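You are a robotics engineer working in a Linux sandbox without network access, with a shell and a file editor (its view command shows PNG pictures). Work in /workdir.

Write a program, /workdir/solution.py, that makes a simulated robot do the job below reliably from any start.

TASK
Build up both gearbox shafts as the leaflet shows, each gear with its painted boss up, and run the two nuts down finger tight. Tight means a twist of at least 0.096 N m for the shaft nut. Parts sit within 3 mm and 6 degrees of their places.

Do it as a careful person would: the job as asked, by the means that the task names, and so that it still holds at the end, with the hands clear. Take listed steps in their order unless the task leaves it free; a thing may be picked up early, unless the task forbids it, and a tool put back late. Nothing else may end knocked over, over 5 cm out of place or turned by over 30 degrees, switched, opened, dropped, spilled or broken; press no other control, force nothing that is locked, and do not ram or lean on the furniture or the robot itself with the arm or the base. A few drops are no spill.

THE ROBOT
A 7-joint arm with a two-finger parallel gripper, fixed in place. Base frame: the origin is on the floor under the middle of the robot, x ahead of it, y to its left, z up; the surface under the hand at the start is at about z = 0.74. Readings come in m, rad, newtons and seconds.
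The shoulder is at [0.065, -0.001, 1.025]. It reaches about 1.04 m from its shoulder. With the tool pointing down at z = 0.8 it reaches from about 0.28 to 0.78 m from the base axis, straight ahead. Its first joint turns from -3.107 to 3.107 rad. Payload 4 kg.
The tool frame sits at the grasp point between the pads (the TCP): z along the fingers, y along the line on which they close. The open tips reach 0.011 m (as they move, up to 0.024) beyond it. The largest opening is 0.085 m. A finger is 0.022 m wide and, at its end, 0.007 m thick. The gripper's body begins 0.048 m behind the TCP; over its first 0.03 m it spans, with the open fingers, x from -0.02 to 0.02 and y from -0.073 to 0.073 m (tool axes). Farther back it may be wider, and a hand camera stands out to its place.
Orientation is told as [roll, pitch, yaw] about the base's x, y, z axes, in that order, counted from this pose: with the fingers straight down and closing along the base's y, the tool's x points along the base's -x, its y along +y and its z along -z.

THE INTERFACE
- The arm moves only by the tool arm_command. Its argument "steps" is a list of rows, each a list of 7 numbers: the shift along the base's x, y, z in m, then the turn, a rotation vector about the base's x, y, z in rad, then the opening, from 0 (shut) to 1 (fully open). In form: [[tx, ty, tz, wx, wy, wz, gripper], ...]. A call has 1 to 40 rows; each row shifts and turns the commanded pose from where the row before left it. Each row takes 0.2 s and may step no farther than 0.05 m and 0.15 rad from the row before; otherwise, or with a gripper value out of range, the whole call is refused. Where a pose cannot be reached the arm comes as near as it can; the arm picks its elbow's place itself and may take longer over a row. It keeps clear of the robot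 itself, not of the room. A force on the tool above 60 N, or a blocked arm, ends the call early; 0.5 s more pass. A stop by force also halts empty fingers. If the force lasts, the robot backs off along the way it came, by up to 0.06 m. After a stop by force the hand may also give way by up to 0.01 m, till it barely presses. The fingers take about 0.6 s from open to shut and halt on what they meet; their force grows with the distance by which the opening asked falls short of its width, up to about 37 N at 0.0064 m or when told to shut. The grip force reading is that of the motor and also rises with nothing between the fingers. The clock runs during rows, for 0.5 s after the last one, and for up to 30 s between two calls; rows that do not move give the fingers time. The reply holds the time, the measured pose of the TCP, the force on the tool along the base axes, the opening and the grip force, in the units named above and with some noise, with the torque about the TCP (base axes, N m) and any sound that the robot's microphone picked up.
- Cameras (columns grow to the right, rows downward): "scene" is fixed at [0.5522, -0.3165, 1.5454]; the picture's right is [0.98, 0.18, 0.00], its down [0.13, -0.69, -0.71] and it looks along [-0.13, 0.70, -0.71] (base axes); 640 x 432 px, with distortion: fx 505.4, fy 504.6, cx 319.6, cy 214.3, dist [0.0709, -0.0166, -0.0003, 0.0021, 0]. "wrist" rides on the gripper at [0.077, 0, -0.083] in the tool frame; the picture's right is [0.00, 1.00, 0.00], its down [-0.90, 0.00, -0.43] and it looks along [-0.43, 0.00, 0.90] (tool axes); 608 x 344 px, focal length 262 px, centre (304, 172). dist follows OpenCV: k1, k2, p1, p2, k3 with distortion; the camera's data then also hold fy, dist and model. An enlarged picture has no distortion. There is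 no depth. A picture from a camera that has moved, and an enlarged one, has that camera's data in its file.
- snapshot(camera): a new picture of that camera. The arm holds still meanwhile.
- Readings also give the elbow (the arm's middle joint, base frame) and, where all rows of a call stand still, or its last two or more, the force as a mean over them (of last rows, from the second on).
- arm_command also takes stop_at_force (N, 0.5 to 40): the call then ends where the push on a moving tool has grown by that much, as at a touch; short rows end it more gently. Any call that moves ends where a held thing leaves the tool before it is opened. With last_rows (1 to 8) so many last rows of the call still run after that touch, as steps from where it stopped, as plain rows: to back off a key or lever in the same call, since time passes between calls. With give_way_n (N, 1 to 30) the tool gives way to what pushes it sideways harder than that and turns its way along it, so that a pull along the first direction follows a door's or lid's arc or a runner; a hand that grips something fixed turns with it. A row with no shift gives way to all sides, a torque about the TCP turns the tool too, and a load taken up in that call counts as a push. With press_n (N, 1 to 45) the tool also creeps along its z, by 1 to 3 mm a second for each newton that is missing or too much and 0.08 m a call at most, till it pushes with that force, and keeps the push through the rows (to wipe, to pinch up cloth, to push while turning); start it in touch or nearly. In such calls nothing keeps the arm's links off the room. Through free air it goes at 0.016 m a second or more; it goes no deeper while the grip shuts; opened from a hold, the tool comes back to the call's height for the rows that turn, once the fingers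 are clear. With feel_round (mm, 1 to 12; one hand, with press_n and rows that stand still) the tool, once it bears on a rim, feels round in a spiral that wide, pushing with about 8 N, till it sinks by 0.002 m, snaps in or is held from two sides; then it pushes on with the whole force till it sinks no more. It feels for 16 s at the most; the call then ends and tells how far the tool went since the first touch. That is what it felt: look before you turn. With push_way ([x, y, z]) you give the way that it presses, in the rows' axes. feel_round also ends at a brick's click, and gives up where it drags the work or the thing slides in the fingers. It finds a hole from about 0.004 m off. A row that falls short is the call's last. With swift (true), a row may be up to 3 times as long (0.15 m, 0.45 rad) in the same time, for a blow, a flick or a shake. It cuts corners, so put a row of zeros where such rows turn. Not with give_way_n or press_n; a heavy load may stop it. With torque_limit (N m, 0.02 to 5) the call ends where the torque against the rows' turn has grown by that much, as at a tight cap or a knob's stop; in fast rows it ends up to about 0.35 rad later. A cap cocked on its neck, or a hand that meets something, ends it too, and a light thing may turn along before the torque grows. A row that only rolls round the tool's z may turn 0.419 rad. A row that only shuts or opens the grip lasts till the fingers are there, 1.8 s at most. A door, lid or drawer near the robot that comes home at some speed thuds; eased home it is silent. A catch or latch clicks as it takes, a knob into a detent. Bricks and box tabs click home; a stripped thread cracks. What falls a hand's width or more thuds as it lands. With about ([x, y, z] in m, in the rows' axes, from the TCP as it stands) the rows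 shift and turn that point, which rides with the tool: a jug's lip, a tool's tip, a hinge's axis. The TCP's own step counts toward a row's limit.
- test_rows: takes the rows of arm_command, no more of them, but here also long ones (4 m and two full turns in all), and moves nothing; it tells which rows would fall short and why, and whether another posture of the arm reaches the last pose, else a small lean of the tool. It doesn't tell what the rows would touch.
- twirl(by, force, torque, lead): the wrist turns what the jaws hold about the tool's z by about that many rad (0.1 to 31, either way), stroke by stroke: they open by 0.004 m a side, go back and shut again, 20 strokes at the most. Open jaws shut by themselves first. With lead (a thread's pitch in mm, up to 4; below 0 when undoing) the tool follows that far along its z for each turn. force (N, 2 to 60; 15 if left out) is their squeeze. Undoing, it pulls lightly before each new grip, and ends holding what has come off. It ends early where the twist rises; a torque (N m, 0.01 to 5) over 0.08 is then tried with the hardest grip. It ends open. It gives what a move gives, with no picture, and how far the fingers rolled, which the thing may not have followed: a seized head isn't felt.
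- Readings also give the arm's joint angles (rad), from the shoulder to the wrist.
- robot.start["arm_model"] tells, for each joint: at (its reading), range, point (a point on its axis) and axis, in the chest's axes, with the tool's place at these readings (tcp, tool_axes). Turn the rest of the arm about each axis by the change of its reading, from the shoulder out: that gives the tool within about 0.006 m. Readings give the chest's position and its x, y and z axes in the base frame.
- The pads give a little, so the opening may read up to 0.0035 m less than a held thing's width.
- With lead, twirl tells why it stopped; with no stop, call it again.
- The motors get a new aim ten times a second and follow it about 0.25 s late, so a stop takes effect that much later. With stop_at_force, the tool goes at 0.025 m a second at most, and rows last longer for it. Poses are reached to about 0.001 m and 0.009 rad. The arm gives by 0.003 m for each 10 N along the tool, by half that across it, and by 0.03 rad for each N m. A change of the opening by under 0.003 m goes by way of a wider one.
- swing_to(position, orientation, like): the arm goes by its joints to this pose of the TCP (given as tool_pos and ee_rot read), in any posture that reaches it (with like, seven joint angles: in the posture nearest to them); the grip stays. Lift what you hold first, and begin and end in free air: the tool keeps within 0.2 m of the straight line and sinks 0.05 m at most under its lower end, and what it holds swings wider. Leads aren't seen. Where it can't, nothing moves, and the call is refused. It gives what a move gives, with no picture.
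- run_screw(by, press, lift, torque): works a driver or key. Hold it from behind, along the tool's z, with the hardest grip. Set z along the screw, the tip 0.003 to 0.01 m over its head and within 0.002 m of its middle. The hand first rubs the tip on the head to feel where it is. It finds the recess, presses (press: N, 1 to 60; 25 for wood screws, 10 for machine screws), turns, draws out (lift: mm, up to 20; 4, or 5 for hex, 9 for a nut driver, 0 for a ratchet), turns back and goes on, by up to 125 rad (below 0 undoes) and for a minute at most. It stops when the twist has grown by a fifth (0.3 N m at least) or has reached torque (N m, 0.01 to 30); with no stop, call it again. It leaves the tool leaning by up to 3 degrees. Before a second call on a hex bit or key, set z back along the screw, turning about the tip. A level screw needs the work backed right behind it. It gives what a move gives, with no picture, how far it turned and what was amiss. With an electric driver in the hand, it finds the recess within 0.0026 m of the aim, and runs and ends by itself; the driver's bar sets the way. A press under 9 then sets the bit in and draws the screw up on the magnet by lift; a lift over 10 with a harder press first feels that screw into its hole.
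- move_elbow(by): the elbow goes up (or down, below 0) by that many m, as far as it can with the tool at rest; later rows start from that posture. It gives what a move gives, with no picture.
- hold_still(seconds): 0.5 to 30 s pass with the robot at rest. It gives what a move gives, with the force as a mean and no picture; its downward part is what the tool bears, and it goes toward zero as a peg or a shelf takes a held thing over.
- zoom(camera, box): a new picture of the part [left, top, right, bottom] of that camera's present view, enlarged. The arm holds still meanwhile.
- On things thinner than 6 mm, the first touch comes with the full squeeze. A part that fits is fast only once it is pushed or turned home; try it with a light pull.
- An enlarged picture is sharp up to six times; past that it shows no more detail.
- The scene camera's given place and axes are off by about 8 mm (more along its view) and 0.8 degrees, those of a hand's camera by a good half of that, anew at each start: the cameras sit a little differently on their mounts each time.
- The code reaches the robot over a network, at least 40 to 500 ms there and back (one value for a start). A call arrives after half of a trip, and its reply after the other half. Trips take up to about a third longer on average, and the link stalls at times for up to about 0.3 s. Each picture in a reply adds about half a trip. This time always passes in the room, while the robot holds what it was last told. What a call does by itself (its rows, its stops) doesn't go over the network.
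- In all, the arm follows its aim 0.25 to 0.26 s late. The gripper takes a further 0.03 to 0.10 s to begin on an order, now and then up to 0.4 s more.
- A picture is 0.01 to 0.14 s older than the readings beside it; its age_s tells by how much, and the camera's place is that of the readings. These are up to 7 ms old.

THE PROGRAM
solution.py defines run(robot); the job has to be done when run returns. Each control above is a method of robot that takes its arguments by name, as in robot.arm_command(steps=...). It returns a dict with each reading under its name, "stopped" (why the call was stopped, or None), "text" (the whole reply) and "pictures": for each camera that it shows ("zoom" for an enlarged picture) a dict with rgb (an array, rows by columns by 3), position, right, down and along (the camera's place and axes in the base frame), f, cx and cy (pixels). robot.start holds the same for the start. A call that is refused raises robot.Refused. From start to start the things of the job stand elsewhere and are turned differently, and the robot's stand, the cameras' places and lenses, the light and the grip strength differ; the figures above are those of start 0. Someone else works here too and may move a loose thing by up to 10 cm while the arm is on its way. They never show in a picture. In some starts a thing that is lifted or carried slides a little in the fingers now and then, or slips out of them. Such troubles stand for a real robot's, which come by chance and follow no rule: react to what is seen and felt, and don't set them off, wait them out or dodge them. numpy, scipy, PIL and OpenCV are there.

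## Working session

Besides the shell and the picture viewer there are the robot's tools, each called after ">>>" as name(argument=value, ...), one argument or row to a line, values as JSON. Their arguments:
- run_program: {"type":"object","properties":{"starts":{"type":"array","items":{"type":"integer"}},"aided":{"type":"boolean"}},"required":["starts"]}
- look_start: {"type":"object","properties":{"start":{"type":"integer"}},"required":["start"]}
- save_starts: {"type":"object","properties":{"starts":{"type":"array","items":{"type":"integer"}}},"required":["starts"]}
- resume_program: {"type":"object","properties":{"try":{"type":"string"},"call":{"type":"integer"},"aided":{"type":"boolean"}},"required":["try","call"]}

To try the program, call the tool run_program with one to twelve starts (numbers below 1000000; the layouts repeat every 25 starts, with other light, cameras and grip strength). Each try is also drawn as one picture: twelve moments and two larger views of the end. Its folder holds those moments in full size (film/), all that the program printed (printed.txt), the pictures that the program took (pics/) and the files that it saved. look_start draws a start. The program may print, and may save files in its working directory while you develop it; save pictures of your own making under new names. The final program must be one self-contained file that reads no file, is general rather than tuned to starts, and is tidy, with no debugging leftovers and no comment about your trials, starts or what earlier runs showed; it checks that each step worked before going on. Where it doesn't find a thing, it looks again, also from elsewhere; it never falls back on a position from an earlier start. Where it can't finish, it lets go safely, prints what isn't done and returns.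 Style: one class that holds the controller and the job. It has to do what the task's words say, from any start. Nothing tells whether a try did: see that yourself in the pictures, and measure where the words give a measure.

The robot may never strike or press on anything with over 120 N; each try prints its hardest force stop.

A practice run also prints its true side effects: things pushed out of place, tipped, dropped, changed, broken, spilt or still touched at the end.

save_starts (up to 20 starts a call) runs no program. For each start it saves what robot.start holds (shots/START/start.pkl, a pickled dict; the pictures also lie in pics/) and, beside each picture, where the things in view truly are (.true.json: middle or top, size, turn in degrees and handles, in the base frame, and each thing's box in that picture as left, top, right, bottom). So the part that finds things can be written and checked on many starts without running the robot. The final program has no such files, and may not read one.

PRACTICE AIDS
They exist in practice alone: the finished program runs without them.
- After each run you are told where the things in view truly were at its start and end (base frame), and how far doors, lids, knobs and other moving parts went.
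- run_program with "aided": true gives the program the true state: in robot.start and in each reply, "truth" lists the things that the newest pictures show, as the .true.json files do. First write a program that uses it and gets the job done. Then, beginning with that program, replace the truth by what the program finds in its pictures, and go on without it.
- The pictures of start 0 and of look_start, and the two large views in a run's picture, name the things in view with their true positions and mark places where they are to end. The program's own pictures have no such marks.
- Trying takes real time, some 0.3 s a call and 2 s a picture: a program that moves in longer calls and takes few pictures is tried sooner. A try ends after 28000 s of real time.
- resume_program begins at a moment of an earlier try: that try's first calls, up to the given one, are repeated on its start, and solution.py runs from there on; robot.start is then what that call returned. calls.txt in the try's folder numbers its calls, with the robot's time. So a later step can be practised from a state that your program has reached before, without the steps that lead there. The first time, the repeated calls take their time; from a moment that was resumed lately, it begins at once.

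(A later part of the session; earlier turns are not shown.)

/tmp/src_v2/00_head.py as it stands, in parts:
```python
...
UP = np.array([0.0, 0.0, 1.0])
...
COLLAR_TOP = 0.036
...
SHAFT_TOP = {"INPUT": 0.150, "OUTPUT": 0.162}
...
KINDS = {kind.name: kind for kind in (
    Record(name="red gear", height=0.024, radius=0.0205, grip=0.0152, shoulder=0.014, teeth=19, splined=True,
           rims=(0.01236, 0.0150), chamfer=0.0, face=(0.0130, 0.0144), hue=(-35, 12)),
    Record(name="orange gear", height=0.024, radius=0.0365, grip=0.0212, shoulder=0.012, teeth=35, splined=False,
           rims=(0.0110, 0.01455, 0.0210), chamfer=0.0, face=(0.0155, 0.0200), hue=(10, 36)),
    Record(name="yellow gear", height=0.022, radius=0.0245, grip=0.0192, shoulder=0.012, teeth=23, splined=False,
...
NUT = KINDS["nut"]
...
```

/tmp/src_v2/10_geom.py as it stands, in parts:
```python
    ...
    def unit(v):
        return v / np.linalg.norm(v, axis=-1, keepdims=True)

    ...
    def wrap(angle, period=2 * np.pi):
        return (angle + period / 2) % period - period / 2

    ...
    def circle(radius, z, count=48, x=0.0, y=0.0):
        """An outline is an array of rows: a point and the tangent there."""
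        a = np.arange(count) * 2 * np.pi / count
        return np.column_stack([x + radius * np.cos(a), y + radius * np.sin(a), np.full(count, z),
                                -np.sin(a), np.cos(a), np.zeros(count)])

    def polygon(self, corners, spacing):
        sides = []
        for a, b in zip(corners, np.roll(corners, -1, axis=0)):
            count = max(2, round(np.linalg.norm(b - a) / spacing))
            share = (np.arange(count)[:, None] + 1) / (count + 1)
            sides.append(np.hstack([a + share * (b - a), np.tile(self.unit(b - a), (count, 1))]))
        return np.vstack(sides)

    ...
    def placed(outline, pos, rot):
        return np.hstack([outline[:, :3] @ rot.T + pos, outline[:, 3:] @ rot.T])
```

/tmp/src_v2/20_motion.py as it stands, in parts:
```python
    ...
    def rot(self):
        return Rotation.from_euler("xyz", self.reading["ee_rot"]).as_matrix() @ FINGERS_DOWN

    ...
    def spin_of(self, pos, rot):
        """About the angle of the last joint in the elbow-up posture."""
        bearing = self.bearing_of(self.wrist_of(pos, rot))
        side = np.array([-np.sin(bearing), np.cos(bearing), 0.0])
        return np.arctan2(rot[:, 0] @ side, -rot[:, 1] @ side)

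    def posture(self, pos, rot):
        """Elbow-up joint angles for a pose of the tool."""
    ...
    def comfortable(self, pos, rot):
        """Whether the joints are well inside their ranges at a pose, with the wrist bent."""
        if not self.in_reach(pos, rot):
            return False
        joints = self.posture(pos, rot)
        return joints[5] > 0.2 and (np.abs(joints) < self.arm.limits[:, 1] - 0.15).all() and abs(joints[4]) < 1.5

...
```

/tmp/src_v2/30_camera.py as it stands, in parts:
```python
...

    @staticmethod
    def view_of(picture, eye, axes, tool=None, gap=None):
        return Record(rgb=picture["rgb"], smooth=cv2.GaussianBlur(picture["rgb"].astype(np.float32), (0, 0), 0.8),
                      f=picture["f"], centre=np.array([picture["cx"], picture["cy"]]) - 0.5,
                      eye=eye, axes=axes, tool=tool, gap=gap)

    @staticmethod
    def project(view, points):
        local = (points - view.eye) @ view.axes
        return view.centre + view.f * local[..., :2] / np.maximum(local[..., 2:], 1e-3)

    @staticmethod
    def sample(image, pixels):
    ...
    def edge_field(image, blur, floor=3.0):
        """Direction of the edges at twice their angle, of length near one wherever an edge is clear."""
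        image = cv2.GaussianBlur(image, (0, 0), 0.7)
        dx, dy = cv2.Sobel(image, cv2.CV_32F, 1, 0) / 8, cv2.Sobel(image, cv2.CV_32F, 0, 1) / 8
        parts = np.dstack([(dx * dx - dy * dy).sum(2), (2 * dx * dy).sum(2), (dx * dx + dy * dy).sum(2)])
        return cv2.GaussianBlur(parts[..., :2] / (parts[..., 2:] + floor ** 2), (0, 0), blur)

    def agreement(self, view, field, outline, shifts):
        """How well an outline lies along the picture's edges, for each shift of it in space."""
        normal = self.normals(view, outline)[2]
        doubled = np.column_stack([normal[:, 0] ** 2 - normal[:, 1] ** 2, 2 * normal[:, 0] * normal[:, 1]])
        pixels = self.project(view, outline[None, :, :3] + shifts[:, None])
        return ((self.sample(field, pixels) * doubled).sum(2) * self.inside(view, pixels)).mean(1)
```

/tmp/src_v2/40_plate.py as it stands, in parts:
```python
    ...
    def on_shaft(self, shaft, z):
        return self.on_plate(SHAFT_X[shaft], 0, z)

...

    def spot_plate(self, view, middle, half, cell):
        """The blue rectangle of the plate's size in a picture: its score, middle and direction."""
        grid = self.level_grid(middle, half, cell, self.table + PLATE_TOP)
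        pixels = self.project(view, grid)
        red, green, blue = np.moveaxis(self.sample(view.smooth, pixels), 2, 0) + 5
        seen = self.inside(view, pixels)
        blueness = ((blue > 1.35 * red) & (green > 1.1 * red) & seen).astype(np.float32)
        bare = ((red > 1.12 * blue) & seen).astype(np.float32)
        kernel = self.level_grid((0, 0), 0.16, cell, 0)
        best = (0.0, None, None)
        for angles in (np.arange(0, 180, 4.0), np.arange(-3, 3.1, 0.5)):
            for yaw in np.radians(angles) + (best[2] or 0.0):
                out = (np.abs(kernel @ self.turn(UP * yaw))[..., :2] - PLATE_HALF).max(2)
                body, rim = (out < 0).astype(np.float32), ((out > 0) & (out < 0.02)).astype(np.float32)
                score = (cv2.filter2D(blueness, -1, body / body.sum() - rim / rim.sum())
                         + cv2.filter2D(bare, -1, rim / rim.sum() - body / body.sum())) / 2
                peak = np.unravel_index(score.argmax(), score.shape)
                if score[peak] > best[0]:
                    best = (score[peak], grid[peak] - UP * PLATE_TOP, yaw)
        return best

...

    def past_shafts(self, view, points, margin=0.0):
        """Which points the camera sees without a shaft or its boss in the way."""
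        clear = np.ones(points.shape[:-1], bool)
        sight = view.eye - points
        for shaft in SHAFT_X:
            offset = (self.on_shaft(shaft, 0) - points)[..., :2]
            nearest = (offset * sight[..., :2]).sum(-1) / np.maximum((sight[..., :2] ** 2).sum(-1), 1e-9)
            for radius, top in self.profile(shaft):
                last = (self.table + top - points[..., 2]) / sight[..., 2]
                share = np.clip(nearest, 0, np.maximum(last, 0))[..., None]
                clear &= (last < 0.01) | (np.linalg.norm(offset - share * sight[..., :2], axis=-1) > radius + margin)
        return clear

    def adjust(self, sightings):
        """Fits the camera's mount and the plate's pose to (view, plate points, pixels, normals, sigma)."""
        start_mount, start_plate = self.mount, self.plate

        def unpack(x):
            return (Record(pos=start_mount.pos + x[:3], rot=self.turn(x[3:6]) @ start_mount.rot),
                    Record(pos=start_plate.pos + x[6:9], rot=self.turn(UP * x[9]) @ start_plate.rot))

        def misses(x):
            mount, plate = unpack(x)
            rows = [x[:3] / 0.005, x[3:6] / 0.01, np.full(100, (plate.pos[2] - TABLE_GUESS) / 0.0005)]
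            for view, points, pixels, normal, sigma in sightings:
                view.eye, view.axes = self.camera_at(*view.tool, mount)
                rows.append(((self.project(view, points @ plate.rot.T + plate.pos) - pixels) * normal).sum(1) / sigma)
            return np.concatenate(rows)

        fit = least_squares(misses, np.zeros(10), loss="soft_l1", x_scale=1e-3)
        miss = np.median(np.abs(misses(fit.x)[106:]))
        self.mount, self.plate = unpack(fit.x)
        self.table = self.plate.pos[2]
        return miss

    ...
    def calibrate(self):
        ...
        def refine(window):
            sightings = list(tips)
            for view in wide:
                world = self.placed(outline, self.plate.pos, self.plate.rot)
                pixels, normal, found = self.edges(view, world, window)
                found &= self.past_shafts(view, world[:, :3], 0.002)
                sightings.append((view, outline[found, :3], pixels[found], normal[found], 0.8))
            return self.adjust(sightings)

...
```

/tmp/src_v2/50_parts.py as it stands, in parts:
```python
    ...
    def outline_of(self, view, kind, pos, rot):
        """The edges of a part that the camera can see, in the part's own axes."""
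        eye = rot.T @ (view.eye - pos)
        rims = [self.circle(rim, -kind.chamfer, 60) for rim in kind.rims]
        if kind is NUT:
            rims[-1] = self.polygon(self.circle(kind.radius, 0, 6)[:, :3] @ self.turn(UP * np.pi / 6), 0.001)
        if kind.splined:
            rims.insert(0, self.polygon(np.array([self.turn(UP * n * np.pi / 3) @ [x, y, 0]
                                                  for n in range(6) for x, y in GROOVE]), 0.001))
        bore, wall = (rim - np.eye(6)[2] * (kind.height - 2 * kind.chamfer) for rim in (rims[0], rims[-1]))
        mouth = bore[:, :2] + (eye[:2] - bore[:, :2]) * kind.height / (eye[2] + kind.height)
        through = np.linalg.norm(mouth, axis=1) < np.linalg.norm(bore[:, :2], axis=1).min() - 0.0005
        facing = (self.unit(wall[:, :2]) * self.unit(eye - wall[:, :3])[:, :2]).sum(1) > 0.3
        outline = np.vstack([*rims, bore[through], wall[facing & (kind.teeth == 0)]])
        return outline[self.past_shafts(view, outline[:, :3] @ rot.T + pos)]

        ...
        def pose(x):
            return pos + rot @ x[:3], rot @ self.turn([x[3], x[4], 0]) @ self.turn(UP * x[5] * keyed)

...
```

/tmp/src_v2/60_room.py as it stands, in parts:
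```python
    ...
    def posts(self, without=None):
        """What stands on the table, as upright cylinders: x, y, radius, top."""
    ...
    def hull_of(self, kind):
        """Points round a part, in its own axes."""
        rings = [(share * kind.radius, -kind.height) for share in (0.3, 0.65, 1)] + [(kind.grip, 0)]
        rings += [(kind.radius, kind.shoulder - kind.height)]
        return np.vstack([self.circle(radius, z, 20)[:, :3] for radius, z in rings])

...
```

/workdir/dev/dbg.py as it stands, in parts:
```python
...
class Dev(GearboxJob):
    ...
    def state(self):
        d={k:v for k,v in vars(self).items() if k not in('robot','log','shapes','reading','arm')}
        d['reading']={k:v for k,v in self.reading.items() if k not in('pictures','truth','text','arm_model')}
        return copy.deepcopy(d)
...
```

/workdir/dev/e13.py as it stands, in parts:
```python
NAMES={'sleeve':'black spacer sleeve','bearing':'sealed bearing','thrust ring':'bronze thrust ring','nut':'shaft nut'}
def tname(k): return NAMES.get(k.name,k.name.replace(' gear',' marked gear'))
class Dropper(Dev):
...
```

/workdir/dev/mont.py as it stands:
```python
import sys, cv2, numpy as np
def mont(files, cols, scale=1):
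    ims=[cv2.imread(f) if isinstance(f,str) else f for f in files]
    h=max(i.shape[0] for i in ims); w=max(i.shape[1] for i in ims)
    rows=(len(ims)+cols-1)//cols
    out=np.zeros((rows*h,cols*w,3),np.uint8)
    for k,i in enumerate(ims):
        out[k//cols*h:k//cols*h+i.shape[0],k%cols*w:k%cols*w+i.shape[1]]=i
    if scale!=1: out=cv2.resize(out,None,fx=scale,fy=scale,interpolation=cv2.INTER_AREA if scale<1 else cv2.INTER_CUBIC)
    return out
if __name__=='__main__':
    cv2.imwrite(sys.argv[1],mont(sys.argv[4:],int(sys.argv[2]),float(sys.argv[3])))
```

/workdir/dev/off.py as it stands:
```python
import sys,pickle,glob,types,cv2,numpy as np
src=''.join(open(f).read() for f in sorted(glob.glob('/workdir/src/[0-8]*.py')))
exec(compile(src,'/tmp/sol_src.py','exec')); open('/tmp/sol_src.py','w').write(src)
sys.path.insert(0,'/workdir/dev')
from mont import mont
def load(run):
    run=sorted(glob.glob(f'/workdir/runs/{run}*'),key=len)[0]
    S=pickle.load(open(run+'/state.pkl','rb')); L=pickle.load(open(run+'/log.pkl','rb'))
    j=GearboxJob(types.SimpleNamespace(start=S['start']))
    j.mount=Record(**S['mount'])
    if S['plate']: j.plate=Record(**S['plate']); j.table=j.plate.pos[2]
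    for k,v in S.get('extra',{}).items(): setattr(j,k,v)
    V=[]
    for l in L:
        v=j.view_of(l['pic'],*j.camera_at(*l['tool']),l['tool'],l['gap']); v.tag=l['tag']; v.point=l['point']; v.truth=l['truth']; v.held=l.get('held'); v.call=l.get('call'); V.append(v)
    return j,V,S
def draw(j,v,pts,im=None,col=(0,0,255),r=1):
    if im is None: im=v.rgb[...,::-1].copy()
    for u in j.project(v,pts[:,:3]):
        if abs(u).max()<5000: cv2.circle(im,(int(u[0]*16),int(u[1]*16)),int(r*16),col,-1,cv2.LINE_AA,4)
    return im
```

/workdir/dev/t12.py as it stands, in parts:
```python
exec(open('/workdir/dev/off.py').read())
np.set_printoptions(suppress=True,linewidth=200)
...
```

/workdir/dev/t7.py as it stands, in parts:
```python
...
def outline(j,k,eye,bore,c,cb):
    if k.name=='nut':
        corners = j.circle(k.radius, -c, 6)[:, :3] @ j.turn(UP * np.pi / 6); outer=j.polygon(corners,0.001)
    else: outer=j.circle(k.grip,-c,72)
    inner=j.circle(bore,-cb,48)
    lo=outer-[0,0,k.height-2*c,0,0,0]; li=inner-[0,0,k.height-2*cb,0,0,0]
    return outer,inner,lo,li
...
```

View /workdir/dev/m.png

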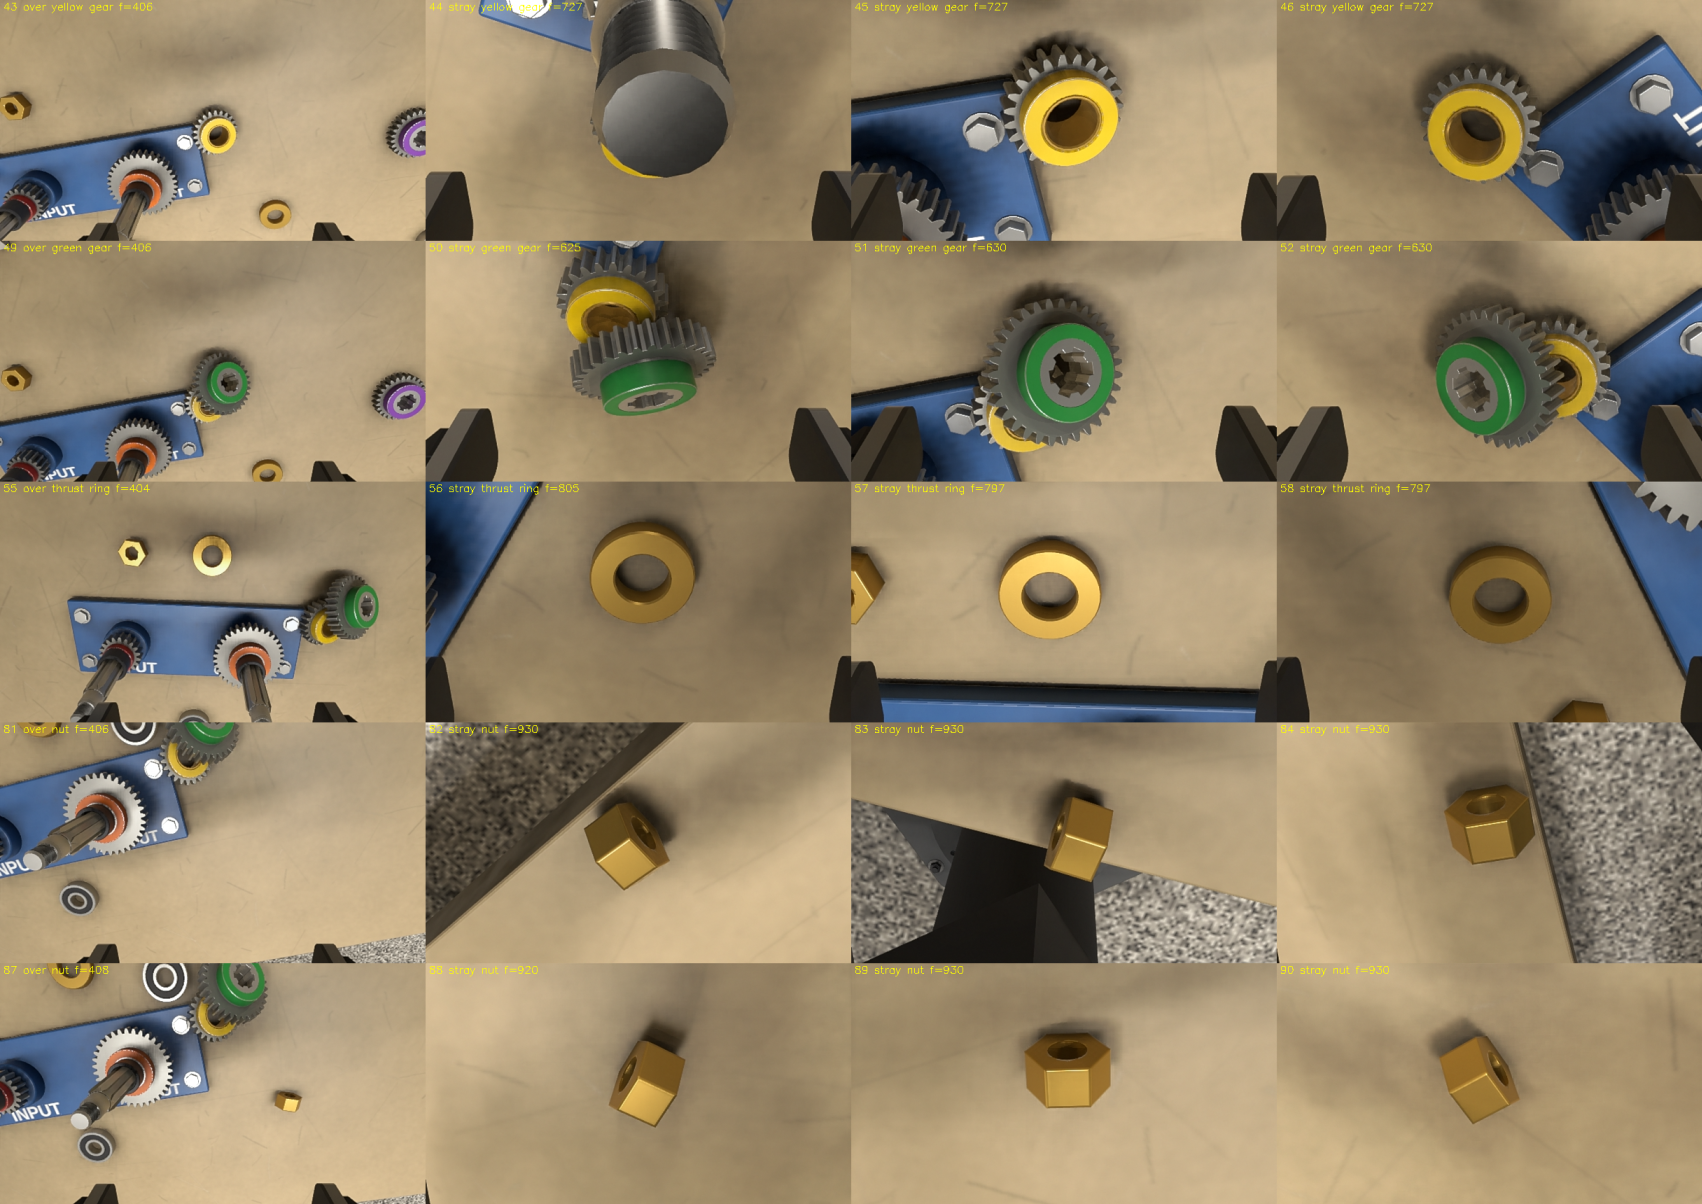

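```bash
cd /workdir && python3 - <<'E'
exec(open('dev/off.py').read())
np.set_printoptions(suppress=True,linewidth=200,precision=2)
j,V,S=load('019_start53')
last=None
for n,s in S['states'].items():
    r=s['reading']; q=np.array(r['joint angles']); j.reading=r
    if n>255 and (last is None or abs(q-last).max()>.15): print(n,q,np.array(r['tool_pos']),'spin',round(j.spin_of(j.pos,j.rot),2),'elbow',np.array(r['elbow']),'lean',np.arccos(-j.rot[2,2]).round(2)); last=q
print(j.arm.limits)
import glob
for run in sorted(glob.glob('runs/01[689]_*')):
    S=pickle.load(open(run+'/state.pkl','rb'))
    Q=np.array([s['reading']['joint angles'] for s in S['states'].values()])
    d=[]
    for s in S['states'].values():
        j.reading=s['reading']; d.append(j.wrap(j.spin_of(j.pos,j.rot)-s['reading']['joint angles'][6]))
    print(run,abs(Q).max(0),'min q6',Q[:,5].min(),'spin err',np.abs(d).max().round(2),np.percentile(np.abs(d),95).round(2))
E
```

```text
256 [-0.44  0.86  0.75  1.19 -0.56  1.3   0.37] [ 0.47 -0.42  0.9 ] spin 0.01 elbow [ 0.34 -0.14  1.3 ] lean 0.01
257 [-0.03  0.81  0.67  1.47 -0.91  1.56 -0.54] [ 0.54 -0.03  0.9 ] spin -0.96 elbow [ 0.37 -0.02  1.31] lean 0.62
262 [ 0.29  0.55  0.61  1.45 -0.33  1.24  0.29] [ 0.56 -0.04  0.97] spin 0.01 elbow [0.27 0.06 1.38] lean 0.0
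264 [ 0.14  0.5   0.04  1.7  -0.02  0.94  2.05] [0.51 0.06 0.9 ] spin 2.03 elbow [0.26 0.02 1.39] lean 0.0
268 [ 0.39  0.64  0.58  1.54 -0.38  1.07  0.33] [0.56 0.02 0.9 ] spin 0.01 elbow [0.3  0.09 1.37] lean 0.0
272 [ 0.69  0.72  1.16  1.76 -0.71  1.16 -1.37] [ 0.51 -0.01  0.9 ] spin -2.04 elbow [0.28 0.17 1.34] lean 0.01
276 [-0.12  0.71  0.7   1.2  -0.44  1.38  0.32] [ 0.56 -0.25  0.97] spin 0.01 elbow [ 0.33 -0.04  1.34] lean 0.0
278 [ 0.02  0.93  0.89  1.48 -0.76  1.1  -0.54] [ 0.55 -0.24  0.82] spin -1.11 elbow [ 0.4  -0.    1.27] lean 0.01
285 [ 0.03  0.74  0.99  1.26 -0.6   1.45 -0.67] [ 0.55 -0.24  0.98] spin -1.11 elbow [0.35 0.   1.33] lean 0.0
286 [ 0.67  0.87  0.99  1.03 -0.45  1.62 -1.12] [0.6  0.09 0.98] spin -1.54 elbow [0.32 0.2  1.29] lean 0.26
287 [ 0.7   0.98  0.95  1.23 -0.53  1.36 -1.09] [0.6  0.09 0.86] spin -1.54 elbow [0.34 0.22 1.25] lean 0.26
290 [ 0.68  0.9   0.97  1.1  -0.46  1.53 -1.12] [0.6  0.09 0.94] spin -1.54 elbow [0.32 0.2  1.28] lean 0.25
291 [ 0.45  0.7   0.59  1.19 -0.38  1.37  0.26] [0.61 0.09 0.97] spin 0.0 elbow [0.31 0.11 1.34] lean 0.0
293 [ 0.27  0.72  0.04  1.44 -0.03  0.98  2.07] [0.58 0.13 0.86] spin 2.04 elbow [0.33 0.07 1.34] lean 0.0
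296 [ 0.02  0.41 -0.2   2.16 -0.78 -0.11  0.81] [0.57 0.09 0.9 ] spin 0.01 elbow [0.23 0.   1.41] lean 0.65
297 [-0.14  0.56 -0.43  2.2  -0.72 -0.32  0.8 ] [0.57 0.1  0.86] spin 0.01 elbow [ 0.28 -0.04  1.38] lean 0.65
299 [-0.35  0.54 -0.63  2.15 -1.65 -0.28 -0.31] [0.54 0.06 0.86] spin -2.03 elbow [ 0.26 -0.08  1.39] lean 0.5
300 [-0.36  0.62 -0.65  2.17 -1.36 -0.33 -0.57] [0.54 0.06 0.83] spin -2.03 elbow [ 0.28 -0.09  1.37] lean 0.5
302 [ 0.15  1.05 -1.28  0.94 -2.16 -1.67  2.66] [0.57 0.31 0.97] spin 0.01 elbow [0.42 0.04 1.24] lean 0.0
304 [ 0.08  1.2  -1.2   1.24 -2.05 -1.37  2.47] [0.56 0.31 0.82] spin -0.03 elbow [0.45 0.02 1.19] lean 0.0
312 [ 0.09  1.04 -1.27  1.09 -2.17 -1.58  2.56] [0.56 0.31 0.94] spin -0.03 elbow [0.42 0.02 1.24] lean 0.0
313 [-0.37  1.12 -1.16  0.71 -2.19 -1.7   2.61] [ 0.7  -0.05  0.94] spin -0.16 elbow [ 0.41 -0.14  1.21] lean 0.04
314 [-0.44  1.23 -1.14  0.9  -2.14 -1.5   2.53] [ 0.7  -0.05  0.84] spin -0.16 elbow [ 0.41 -0.17  1.17] lean 0.04
317 [-0.4   1.14 -1.17  0.76 -2.18 -1.65  2.58] [ 0.7  -0.05  0.92] spin -0.17 elbow [ 0.41 -0.15  1.21] lean 0.04
318 [-0.33  1.11 -1.18  0.6  -2.14 -1.75  2.83] [ 0.71 -0.06  0.97] spin 0.0 elbow [ 0.41 -0.13  1.22] lean 0.01
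320 [-0.36  1.32 -1.87  0.73 -1.51 -1.95  3.06] [ 0.7  -0.05  0.95] spin 0.38 elbow [ 0.44 -0.16  1.13] lean 0.0
322 [-0.39  1.25 -1.72  0.59 -1.62 -1.87  2.77] [ 0.72 -0.1   0.97] spin 0.0 elbow [ 0.42 -0.17  1.17] lean 0.05
324 [-0.47  1.46 -1.65  0.82 -1.6  -1.7   1.71] [ 0.72 -0.09  0.82] spin -0.94 elbow [ 0.43 -0.2   1.08] lean 0.0
332 [-0.39  1.28 -1.66  0.59 -1.67 -1.86  1.89] [ 0.72 -0.09  0.94] spin -0.88 elbow [ 0.43 -0.16  1.15] lean 0.0
333 [-0.27  1.3  -1.69  0.57 -1.79 -2.04  3.06] [0.66 0.   0.94] spin 0.36 elbow [ 0.45 -0.12  1.14] lean 0.24
334 [-0.26  1.45 -1.62  0.86 -1.63 -1.69  2.53] [0.72 0.06 0.82] spin -0.09 elbow [ 0.46 -0.12  1.08] lean 0.01
341 [-0.18  1.23 -1.67  0.63 -1.68 -1.86  2.75] [0.72 0.06 0.97] spin 0.0 elbow [ 0.45 -0.08  1.17] lean 0.05
343 [-0.22  1.39 -1.83  0.79 -1.5  -1.85  3.05] [0.72 0.06 0.9 ] spin 0.4 elbow [ 0.46 -0.1   1.11] lean 0.03
[[-3.05  3.05]
 [-2.2   2.2 ]
 [-3.05  3.05]
 [ 0.03  2.53]
 [-3.05  3.05]
 [-2.04  2.04]
 [-3.05  3.05]]
runs/016_start28 [0.67 1.27 1.38 2.15 1.02 1.77 3.  ] min q6 0.272 spin err 0.66 0.37
runs/016_start29 [1.78 1.2  1.29 2.1  0.91 1.82 3.06] min q6 0.339 spin err 0.67 0.31
runs/016_start30 [1.39 1.24 1.03 2.03 0.76 1.68 2.93] min q6 0.291 spin err 0.63 0.37
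runs/016_start31 [1.41 1.26 1.34 2.15 0.94 1.66 3.06] min q6 0.288 spin err 0.68 0.39
runs/016_start32 [0.73 1.23 1.39 2.1  1.03 1.77 3.  ] min q6 0.271 spin err 0.66 0.34
runs/016_start52 [0.99 1.25 0.98 2.21 0.74 1.71 3.04] min q6 0.257 spin err 0.46 0.33
runs/018_start10 [0.78 1.22 0.94 2.05 0.69 1.75 2.98] min q6 0.295 spin err 0.45 0.35
runs/018_start11 [0.96 1.28 1.4  2.2  1.03 1.75 3.03] min q6 0.059 spin err 0.67 0.32
runs/018_start8 [1.06 1.22 0.98 1.98 0.75 1.74 2.91] min q6 0.321 spin err 0.42 0.3
runs/018_start9 [1.33 1.26 1.32 2.09 0.95 1.62 3.06] min q6 0.295 spin err 0.67 0.39
runs/019_start26 [1.66 1.19 0.95 2.29 0.81 1.92 2.19] min q6 0.293 spin err 0.65 0.37
runs/019_start34 [1.76 1.28 1.04 2.15 1.96 2.05 2.76] min q6 -0.089 spin err 1.91 0.71
runs/019_start35 [0.88 1.22 1.19 2.31 0.89 2.03 2.46] min q6 -0.527 spin err 0.8 0.55
runs/019_start53 [1.82 1.52 1.87 2.2  2.19 2.04 3.06] min q6 -2.035 spin err 2.83 2.65
```

```bash
cd /workdir && python3 - <<'E'
exec(open('dev/off.py').read())
np.set_printoptions(suppress=True,linewidth=200,precision=2)
for run in ('018_start11','018_start9','016_start28'):
    j,V,S=load(run); print(run)
    for n,s in S['states'].items():
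        r=s['reading']; q=np.array(r['joint angles']); j.reading=r
        if q[5]<.45: print(n,s.get('tag'),q,np.array(r['tool_pos']),'spin',round(j.spin_of(j.pos,j.rot),2),'lean',np.arccos(-j.rot[2,2]).round(2),j.posture(j.pos,j.rot),j.comfortable(j.pos,j.rot))
E
```

```text
018_start11
29 None [ 0.66 -0.21  0.05  2.03  0.03  0.32 -0.02] [0.45 0.27 1.19] spin 0.0 lean 1.0 [ 0.6  -0.21  0.    2.03 -0.02  0.32  0.02] True
30 None [ 0.66 -0.21  0.05  2.03  0.03  0.32 -0.02] [0.45 0.27 1.19] spin 0.0 lean 1.0 [ 0.6  -0.21  0.    2.03 -0.02  0.32  0.02] True
46 red gear I [ 0.59  0.56 -0.04  2.2   0.05  0.38 -0.15] [0.34 0.2  0.78] spin -0.11 lean 0.01 [ 0.62  0.56  0.    2.2  -0.01  0.38 -0.09] True
47 red gear I [ 0.59  0.56 -0.04  2.2   0.05  0.38 -0.15] [0.34 0.2  0.78] spin -0.1 lean 0.01 [ 0.62  0.56  0.    2.2  -0.01  0.38 -0.09] True
140 green gear O [ 0.58  0.46  0.34  1.77  0.06  0.36 -0.36] [0.64 0.15 0.96] spin -0.28 lean 0.6 [ 0.34  0.45  0.    1.76  0.49  0.4  -0.73] True
141 green gear O [ 0.58  0.46  0.34  1.77  0.06  0.36 -0.36] [0.64 0.15 0.96] spin -0.28 lean 0.6 [ 0.34  0.45  0.    1.76  0.49  0.4  -0.73] True
142 green gear O [ 0.6   0.49  0.37  1.8   0.06  0.3  -0.39] [0.64 0.15 0.94] spin -0.3 lean 0.61 [ 0.35  0.48  0.    1.79  0.6   0.36 -0.87] True
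143 green gear O [ 0.59  0.65  0.35  1.89  0.04  0.06 -0.42] [0.64 0.15 0.85] spin -0.31 lean 0.6 [ 0.35  0.64  0.    1.87  1.3   0.21 -1.6 ] True
144 green gear O [ 0.59  0.65  0.35  1.89  0.03  0.06 -0.42] [0.64 0.15 0.85] spin -0.31 lean 0.6 [ 0.35  0.64  0.    1.88  1.32  0.21 -1.62] True
145 green gear O [ 0.61  0.49  0.38  1.8   0.06  0.3  -0.4 ] [0.64 0.15 0.94] spin -0.31 lean 0.6 [ 0.35  0.48  0.    1.79  0.61  0.36 -0.88] True
018_start9
29 None [ 0.87 -0.23  0.01  2.08  0.05  0.29 -0.06] [0.37 0.35 1.18] spin -0.01 lean 1.0 [ 0.86 -0.23  0.    2.08  0.06  0.29 -0.06] True
30 None [ 0.87 -0.23  0.01  2.08  0.05  0.29 -0.06] [0.37 0.35 1.18] spin -0.01 lean 1.0 [ 0.86 -0.23  0.    2.08  0.06  0.29 -0.06] True
016_start28
29 None [ 0.36 -0.14  0.24  2.01  0.26  0.27 -0.25] [0.56 0.04 1.18] spin -0.01 lean 1.0 [ 0.08 -0.13  0.    2.01  0.05  0.26 -0.05] True
30 None [ 0.36 -0.14  0.24  2.01  0.26  0.27 -0.25] [0.56 0.04 1.18] spin -0.01 lean 1.0 [ 0.08 -0.13  0.    2.01  0.05  0.26 -0.05] True
352 nut O [ 0.21  0.64 -0.31  2.15  0.46  0.41 -0.59] [0.38 0.15 0.77] spin -0.14 lean 0.0 [ 0.44  0.61  0.    2.16 -0.01  0.37 -0.13] True
353 nut O [ 0.21  0.64 -0.31  2.15  0.46  0.41 -0.59] [0.38 0.15 0.77] spin -0.14 lean 0.0 [ 0.44  0.61  0.    2.16 -0.01  0.38 -0.13] True
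```

```bash
cd /workdir && python3 - <<'E'
import re
p='src/40_plate.py'; s=open(p).read()
a=s.index('    @staticmethod\n    def profile'); b=s.index('    def spot_plate')
s=s[:a]+'''    def shaft_posts(self):
        """The boss, splines, journal and thread of each shaft, as upright cylinders: x, y, radius, top."""
        return np.array([(*self.on_shaft(shaft, 0)[:2], radius, self.table + height)
                         for shaft, top in SHAFT_TOP.items()
                         for radius, height in ((0.022, COLLAR_TOP - 0.005), (0.010, top - 0.030),
                                                (0.0075, top - 0.017), (0.006, top))])

'''+s[b:]
a=s.index('    def past_shafts'); b=s.index('    def adjust')
s=s[:a]+s[b:]
s=s.replace("self.past_shafts(view, world[:, :3], 0.002)","self.in_sight(view.eye, world[:, :3], self.shaft_posts(), 0.002)")
open(p,'w').write(s)
p='src/30_camera.py'; s=open(p).read()
s=s.replace('''    @staticmethod
    def level_grid''','''    @staticmethod
    def in_sight(eye, points, posts, margin=0.0):
        """Which points show from a place above them, with none of some upright cylinders in the way."""
        sight, offset = (eye - points)[..., None, :], posts[:, :2] - points[..., None, :2]
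        nearest = (offset * sight[..., :2]).sum(-1) / np.maximum((sight[..., :2] ** 2).sum(-1), 1e-9)
        last = (posts[:, 3] - points[..., 2:]) / sight[..., 2]
        share = np.clip(nearest, 0, np.maximum(last, 0))[..., None]
        passes = np.linalg.norm(offset - share * sight[..., :2], axis=-1) > posts[:, 2] + margin
        return ((last < 0.01) | passes).all(-1)

    @staticmethod
    def level_grid''')
open(p,'w').write(s)
p='src/50_parts.py'; s=open(p).read()
s=s.replace("self.past_shafts(view, outline[:, :3] @ rot.T + pos)","self.in_sight(view.eye, outline[:, :3] @ rot.T + pos, self.shaft_posts())")
open(p,'w').write(s)
E
grep -n "past_shafts\|profile(" src/*.py
cat > dev/s1.py <<'E'
exec(open('/workdir/dev/off.py').read())
import time
np.set_printoptions(suppress=True,linewidth=200,precision=3)
NAMES={'sleeve':'black spacer sleeve','bearing':'sealed bearing','thrust ring':'bronze thrust ring','nut':'shaft nut'}
def tname(k): return NAMES.get(k.name,k.name.replace(' gear',' marked gear'))
def cases(runs=('019_start26','019_start34','019_start35','019_start53')):
    for run in runs:
        j,V,S=load(run); i=0
        while i<len(V)-2:
            if V[i].tag.startswith('stray') and V[i+2].tag==V[i].tag:
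                k=KINDS[V[i].tag[6:]]; p=V[i].point
                T=[t for v in V[i:i+3] for t in v.truth if t['name']==tname(k) and np.linalg.norm(np.array(t['centre'][:2])-p[:2])<.015 and t['centre'][2]>.7]
                if T: yield run,i,k,T[-1]
                i+=3
            else: i+=1
_c={}
def setup(run,i):
    if run not in _c: _c.clear(); _c[run]=load(run)
    j,V,S=_c[run]; st=S['states'][V[i].call]
    j.loose=st['loose']; j.stacks=st['stacks']
    for p in j.loose+sum(j.stacks.values(),[]): p.kind=KINDS.get(p.kind.name,p.kind)
    return j,V
E
python3 - <<'E'
exec(open('/workdir/dev/s1.py').read())
C=list(cases()); print(len(C))
ims=[]
for run,i,k,t in C:
    j,V=setup(run,i)
    if t['tilt']>5 and not(t['tilt']==180 and not k.teeth) and run!='019_start26':
        for v in V[i-1:i+3]:
            im=v.rgb[...,::-1].copy(); cv2.putText(im,f"{run[4:]} {i} {k.name} {t['tilt']}",(4,20),0,0.7,(0,255,255),2); ims.append(im)
print(len(ims))
cv2.imwrite('dev/m.png',mont(ims,8,0.4))
E
```

```text
41
60
```

View /workdir/dev/m.png

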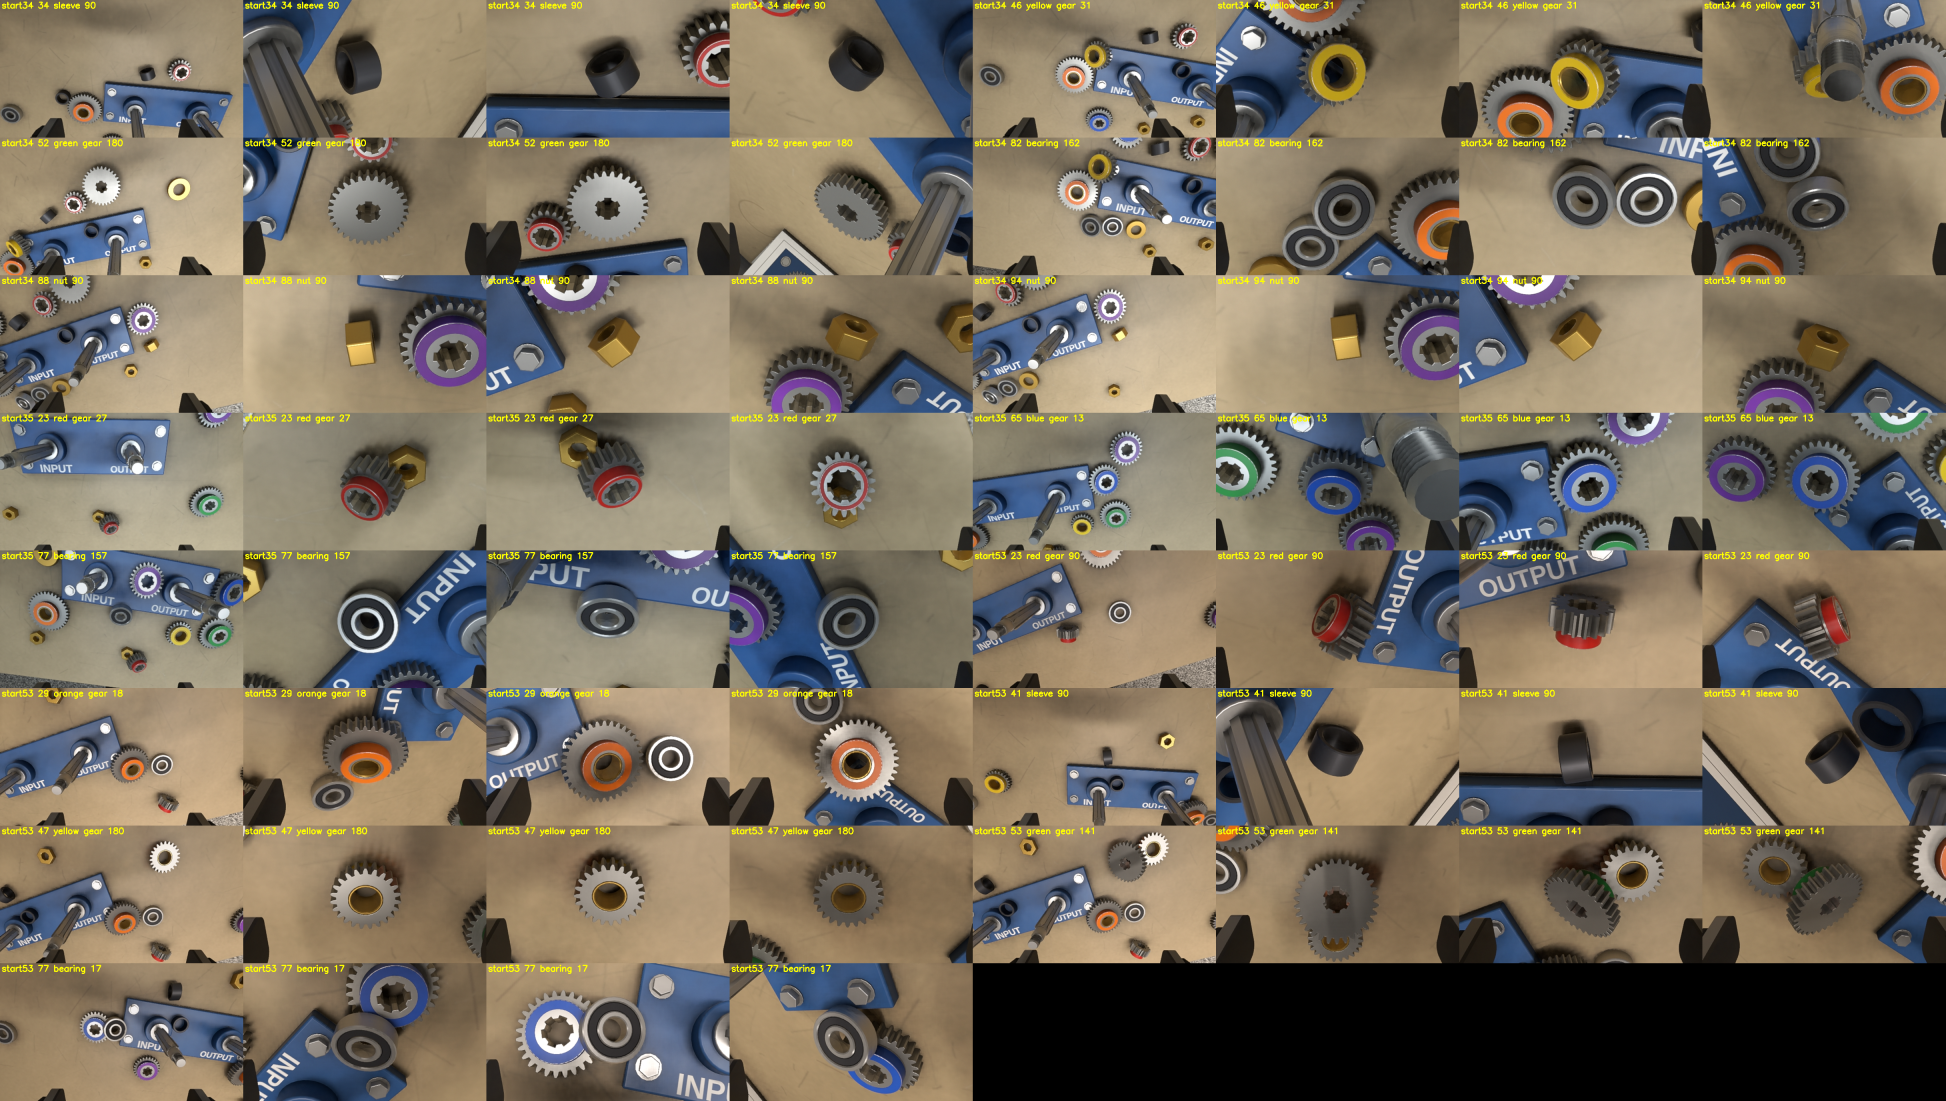

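```bash
cd /workdir && cat > dev/s2.py <<'E'
exec(open('/workdir/dev/s1.py').read())
def solid_outline(self, kind, eye):
    """The edges of a part that show from a point, both in the part's own axes."""
    step, sight = kind.shoulder - kind.height, np.arctan2(eye[1], eye[0])
    drums = [(kind.grip, step, 0.0), (kind.radius - 0.002, -kind.height, step)][:2 if kind.teeth else 1]
    bores = kind.rims[:-1]
    edges = [self.circle(rim, 0, 16) for rim in bores] + [self.circle(rim, -kind.height, 16) for rim in ((0.0102,) if kind.teeth else bores)]
    for radius, low, high in drums:
        toothed = radius > kind.grip
        if kind is NUT:
            posts = self.circle(kind.radius, 0, 6)[:, :3] @ self.turn(UP * np.pi / 6)
            edges += [self.polygon(posts + UP * z, 0.004) for z in (low, high)]
        elif toothed:
            posts = self.circle(kind.radius, 0, 16)[:, :3]
            for z in (low, high):
                if (eye[2] - z) * (z - (low + high) / 2) > 0:
                    ring = self.circle(radius, z, 32)
                    edges.append(np.hstack([ring[:, :3], self.unit(ring[:, :3] * [1, 1, 0])]))
        else:
            angles = sight + np.array([-1, 1]) * np.arccos(min(1.0, radius / np.hypot(*eye[:2])))
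            posts = radius * np.column_stack([np.cos(angles), np.sin(angles), [0, 0]])
            edges += [self.circle(radius, z, 32) for z in (low, high)]
        edges += [np.hstack([posts + UP * z, np.tile(UP, (len(posts), 1))]) for z in np.arange(low + 0.002, high, 0.004)]
    outline = np.vstack(edges)
    rays = outline[:, None, :3] + self.unit(eye - outline[:, :3])[:, None] * np.geomspace(0.002, 0.05, 10)[:, None]
    out, z = np.linalg.norm(rays[..., :2], axis=2), rays[..., 2]
    hidden = sum((out < radius - 0.0002) & (z > low + 0.0002) & (z < high - 0.0002) for radius, low, high in drums)
    return outline[~hidden.any(1)]
def scores(self, views, fields, kind, middle, rot, shifts, posts):
    pos = middle + rot[:, 2] * kind.height / 2
    total = count = 0
    for view, field in zip(views, fields):
        outline = self.placed(self.solid_outline(kind, rot.T @ (view.eye - pos)), pos, rot)
        outline = outline[self.in_sight(view.eye, outline[:, :3], posts)]
        if len(outline): total, count = total + self.agreement(view, field, outline, shifts) * len(outline), count + len(outline)
    return total / (count + 60)
def cube(half, step): 
    s=np.arange(-round(half/step),round(half/step)+1)*step
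    return np.array(list(product(s,repeat=3)))
def field_of(self, view, point, blur):
    scale = view.f / np.linalg.norm(point - view.eye)
    pre = max(0.01, PRE * blur * scale)
    return self.edge_field(cv2.GaussianBlur(view.smooth, (0, 0), pre), 0.7*blur * scale, FLOOR / np.hypot(1, pre))
def find_pose(self, views, kind, point):
    posts = self.shaft_posts()
    n = 150
    heights = 1 - (np.arange(n) + 0.5) / n * 2
    rots = Rotation.from_euler("ZYZ", [(2.4 * i, np.arccos(z), spin) for i, z in enumerate(heights) if kind.teeth or z > 0
                                       for spin in ((0, 0.35, 0.7) if kind is NUT else (0,))]).as_matrix()
    hull = self.hull_of(kind) + UP * kind.height / 2
    poses = [(0, np.array([*point[:2], self.table + 0.012 - (hull @ rot[2]).min()]), rot) for rot in rots]
    for blur, half, swing, keep in STAGES:
        fields = [self.field_of(view, point, blur) for view in views]
        shifts = cube(half, blur*1.5)
        turns = self.turn(np.array(list(product(*[{-swing, 0, swing}] * 2, {-swing, 0, swing} if kind is NUT else {0}))))
        better = []
        for _, middle, rot in poses:
            table = np.array([self.scores(views, fields, kind, middle, rot @ turn, shifts, posts) for turn in turns])
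            turn, shift = np.unravel_index(table.argmax(), table.shape)
            better.append((table.max(), middle + shifts[shift], rot @ turns[turn]))
        poses = sorted(better, key=lambda pose: -pose[0])[:keep]
    return poses[0]
for f in (solid_outline,scores,field_of,find_pose): setattr(GearboxJob,f.__name__,f)
PRE=float(sys.argv[1]); FLOOR=float(sys.argv[2])
STAGES=((0.002,0.012,0,16),(0.0012,0.0036,0.12,6),(0.0008,0.0024,0.07,3),(0.0005,0.0015,0.035,1))
def one(c):
    run,i,k,t=c; k=KINDS[k.name]; j,V=setup(run,i); t0=time.process_time()
    s,m,r=j.find_pose(V[i:i+3],k,V[i].point)
    tilt=np.degrees(np.arccos(r[2,2])); tt=t['tilt']
    if not k.teeth: tilt=min(tilt,180-tilt); tt=min(tt,180-tt)
    e=(m-t['centre'])*1000
    ims=[]
    for v in V[i:i+3]:
        pos=m+r[:,2]*k.height/2
        im=draw(j,v,j.placed(j.solid_outline(k,r.T@(v.eye-pos)),pos,r),col=(255,255,0),r=2); cv2.putText(im,f"{run[4:]} {i} {k.name} {tt}",(4,20),0,0.7,(0,255,255),2); ims.append(im)
    bad=np.linalg.norm(e)>2.5 or abs(tilt-tt)>7
    return f"{run[4:]} {i} {k.name:12s} s={s:.2f} err={e.round(1)} tilt {tilt:.0f}/{tt} {time.process_time()-t0:.1f}s"+(' BAD' if bad else ''),ims,bad
if __name__=='__main__':
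    import multiprocessing as mp,os
    cv2.setNumThreads(1)
    R=mp.Pool(os.cpu_count()).map(one,list(cases()))
    for r in R: print(r[0])
    B=[im for r in R if r[2] for im in r[1]]
    if B: cv2.imwrite('/workdir/dev/m.png',mont(B[:36],6,0.5))
E
nproc; time OMP_NUM_THREADS=1 python3 dev/s2.py 0.5 3
```

```text
2
start26 44 yellow gear  s=0.44 err=[-0.2  0.2  1. ] tilt 16/16 4.2s
start26 50 green gear   s=0.50 err=[0.4 0.4 0.5] tilt 39/38 5.3s
start26 56 thrust ring  s=0.67 err=[-0.5 -0.   0.2] tilt 1/0 2.3s
start26 64 purple gear  s=0.46 err=[0.3 0.5 0.4] tilt 2/0 5.1s
start26 70 bearing      s=0.71 err=[-0.6 -0.8  0.5] tilt 1/0 3.2s
start26 76 bearing      s=0.68 err=[-0.1 -0.6  0.9] tilt 1/0 3.3s
start26 82 nut          s=0.53 err=[0.2 0.3 0.8] tilt 90/90 6.6s
start26 88 nut          s=0.55 err=[-0.8 -0.8  0.9] tilt 88/90 6.7s
start34 22 red gear     s=0.48 err=[-0.   0.7  0.7] tilt 2/0 5.4s
start34 28 orange gear  s=0.57 err=[-0.2  0.2  1.2] tilt 0/0 6.2s
start34 34 sleeve       s=0.53 err=[-0.   0.3  0.7] tilt 88/90 2.6s
start34 40 sleeve       s=0.61 err=[-0.1 -0.2  0.3] tilt 3/0 2.1s
start34 46 yellow gear  s=0.43 err=[-0.1  0.1  0.5] tilt 34/31 4.8s
start34 52 green gear   s=0.15 err=[ -2.4 -17.1  24.8] tilt 131/180 5.5s BAD
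start34 58 thrust ring  s=0.69 err=[-0.6 -0.5  0.2] tilt 2/0 2.4s
start34 64 blue gear    s=0.50 err=[-0.8  0.7  0.4] tilt 3/0 5.2s
start34 70 purple gear  s=0.46 err=[0.4 0.5 0.4] tilt 1/0 5.2s
start34 76 bearing      s=0.72 err=[ 0.6 -0.2  0.9] tilt 2/0 3.2s
start34 82 bearing      s=0.64 err=[ 0.   0.4 -0.3] tilt 18/18 3.3s
start34 88 nut          s=0.55 err=[-0.1 -0.3  1. ] tilt 89/90 6.2s
start34 94 nut          s=0.54 err=[ 0.2 -0.4  0.5] tilt 89/90 6.3s
start35 23 red gear     s=0.49 err=[0.  0.3 1.1] tilt 28/27 5.2s
start35 29 orange gear  s=0.55 err=[0.2 0.3 1.2] tilt 2/0 5.3s
start35 41 sleeve       s=0.63 err=[0.4 0.  0. ] tilt 1/0 2.3s
start35 47 yellow gear  s=0.49 err=[-0.3 -0.1  0.7] tilt 2/0 5.1s
start35 53 green gear   s=0.47 err=[0.2 0.2 0.6] tilt 1/0 5.2s
start35 59 thrust ring  s=0.65 err=[ 0.1 -0.2  0.1] tilt 1/0 2.2s
start35 65 blue gear    s=0.48 err=[-0.1  0.2  0.8] tilt 14/13 5.2s
start35 71 purple gear  s=0.47 err=[-0.6  0.   0.3] tilt 3/0 4.9s
start35 77 bearing      s=0.66 err=[ 1.2 -0.2  0.4] tilt 25/23 3.2s
start35 83 bearing      s=0.70 err=[-0.6 -0.7  0.7] tilt 1/0 3.0s
start53 23 red gear     s=0.45 err=[-0.9 -0.5 -0.1] tilt 90/90 5.0s
start53 29 orange gear  s=0.55 err=[ 0.3 -0.   1.1] tilt 17/18 5.4s
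start53 35 sleeve       s=0.57 err=[-0.6 -0.2  0.2] tilt 1/0 1.8s
start53 41 sleeve       s=0.53 err=[-0.   0.4  0.7] tilt 90/90 2.4s
start53 47 yellow gear  s=0.30 err=[ 0.8 -0.4 -0.5] tilt 178/180 5.0s
start53 53 green gear   s=0.27 err=[ 0.2 -0.6  1. ] tilt 141/141 5.0s
start53 59 thrust ring  s=0.63 err=[ 0.3 -0.6  0.7] tilt 2/0 2.0s
start53 65 blue gear    s=0.46 err=[-0.6  0.4  0.7] tilt 1/0 5.2s
start53 71 purple gear  s=0.44 err=[-0.6  0.1  1.1] tilt 1/0 4.9s
start53 77 bearing      s=0.65 err=[-0.3  0.7  1.3] tilt 17/17 3.2s
real	1m39.106s
user	2m58.294s
sys	0m2.122s
```

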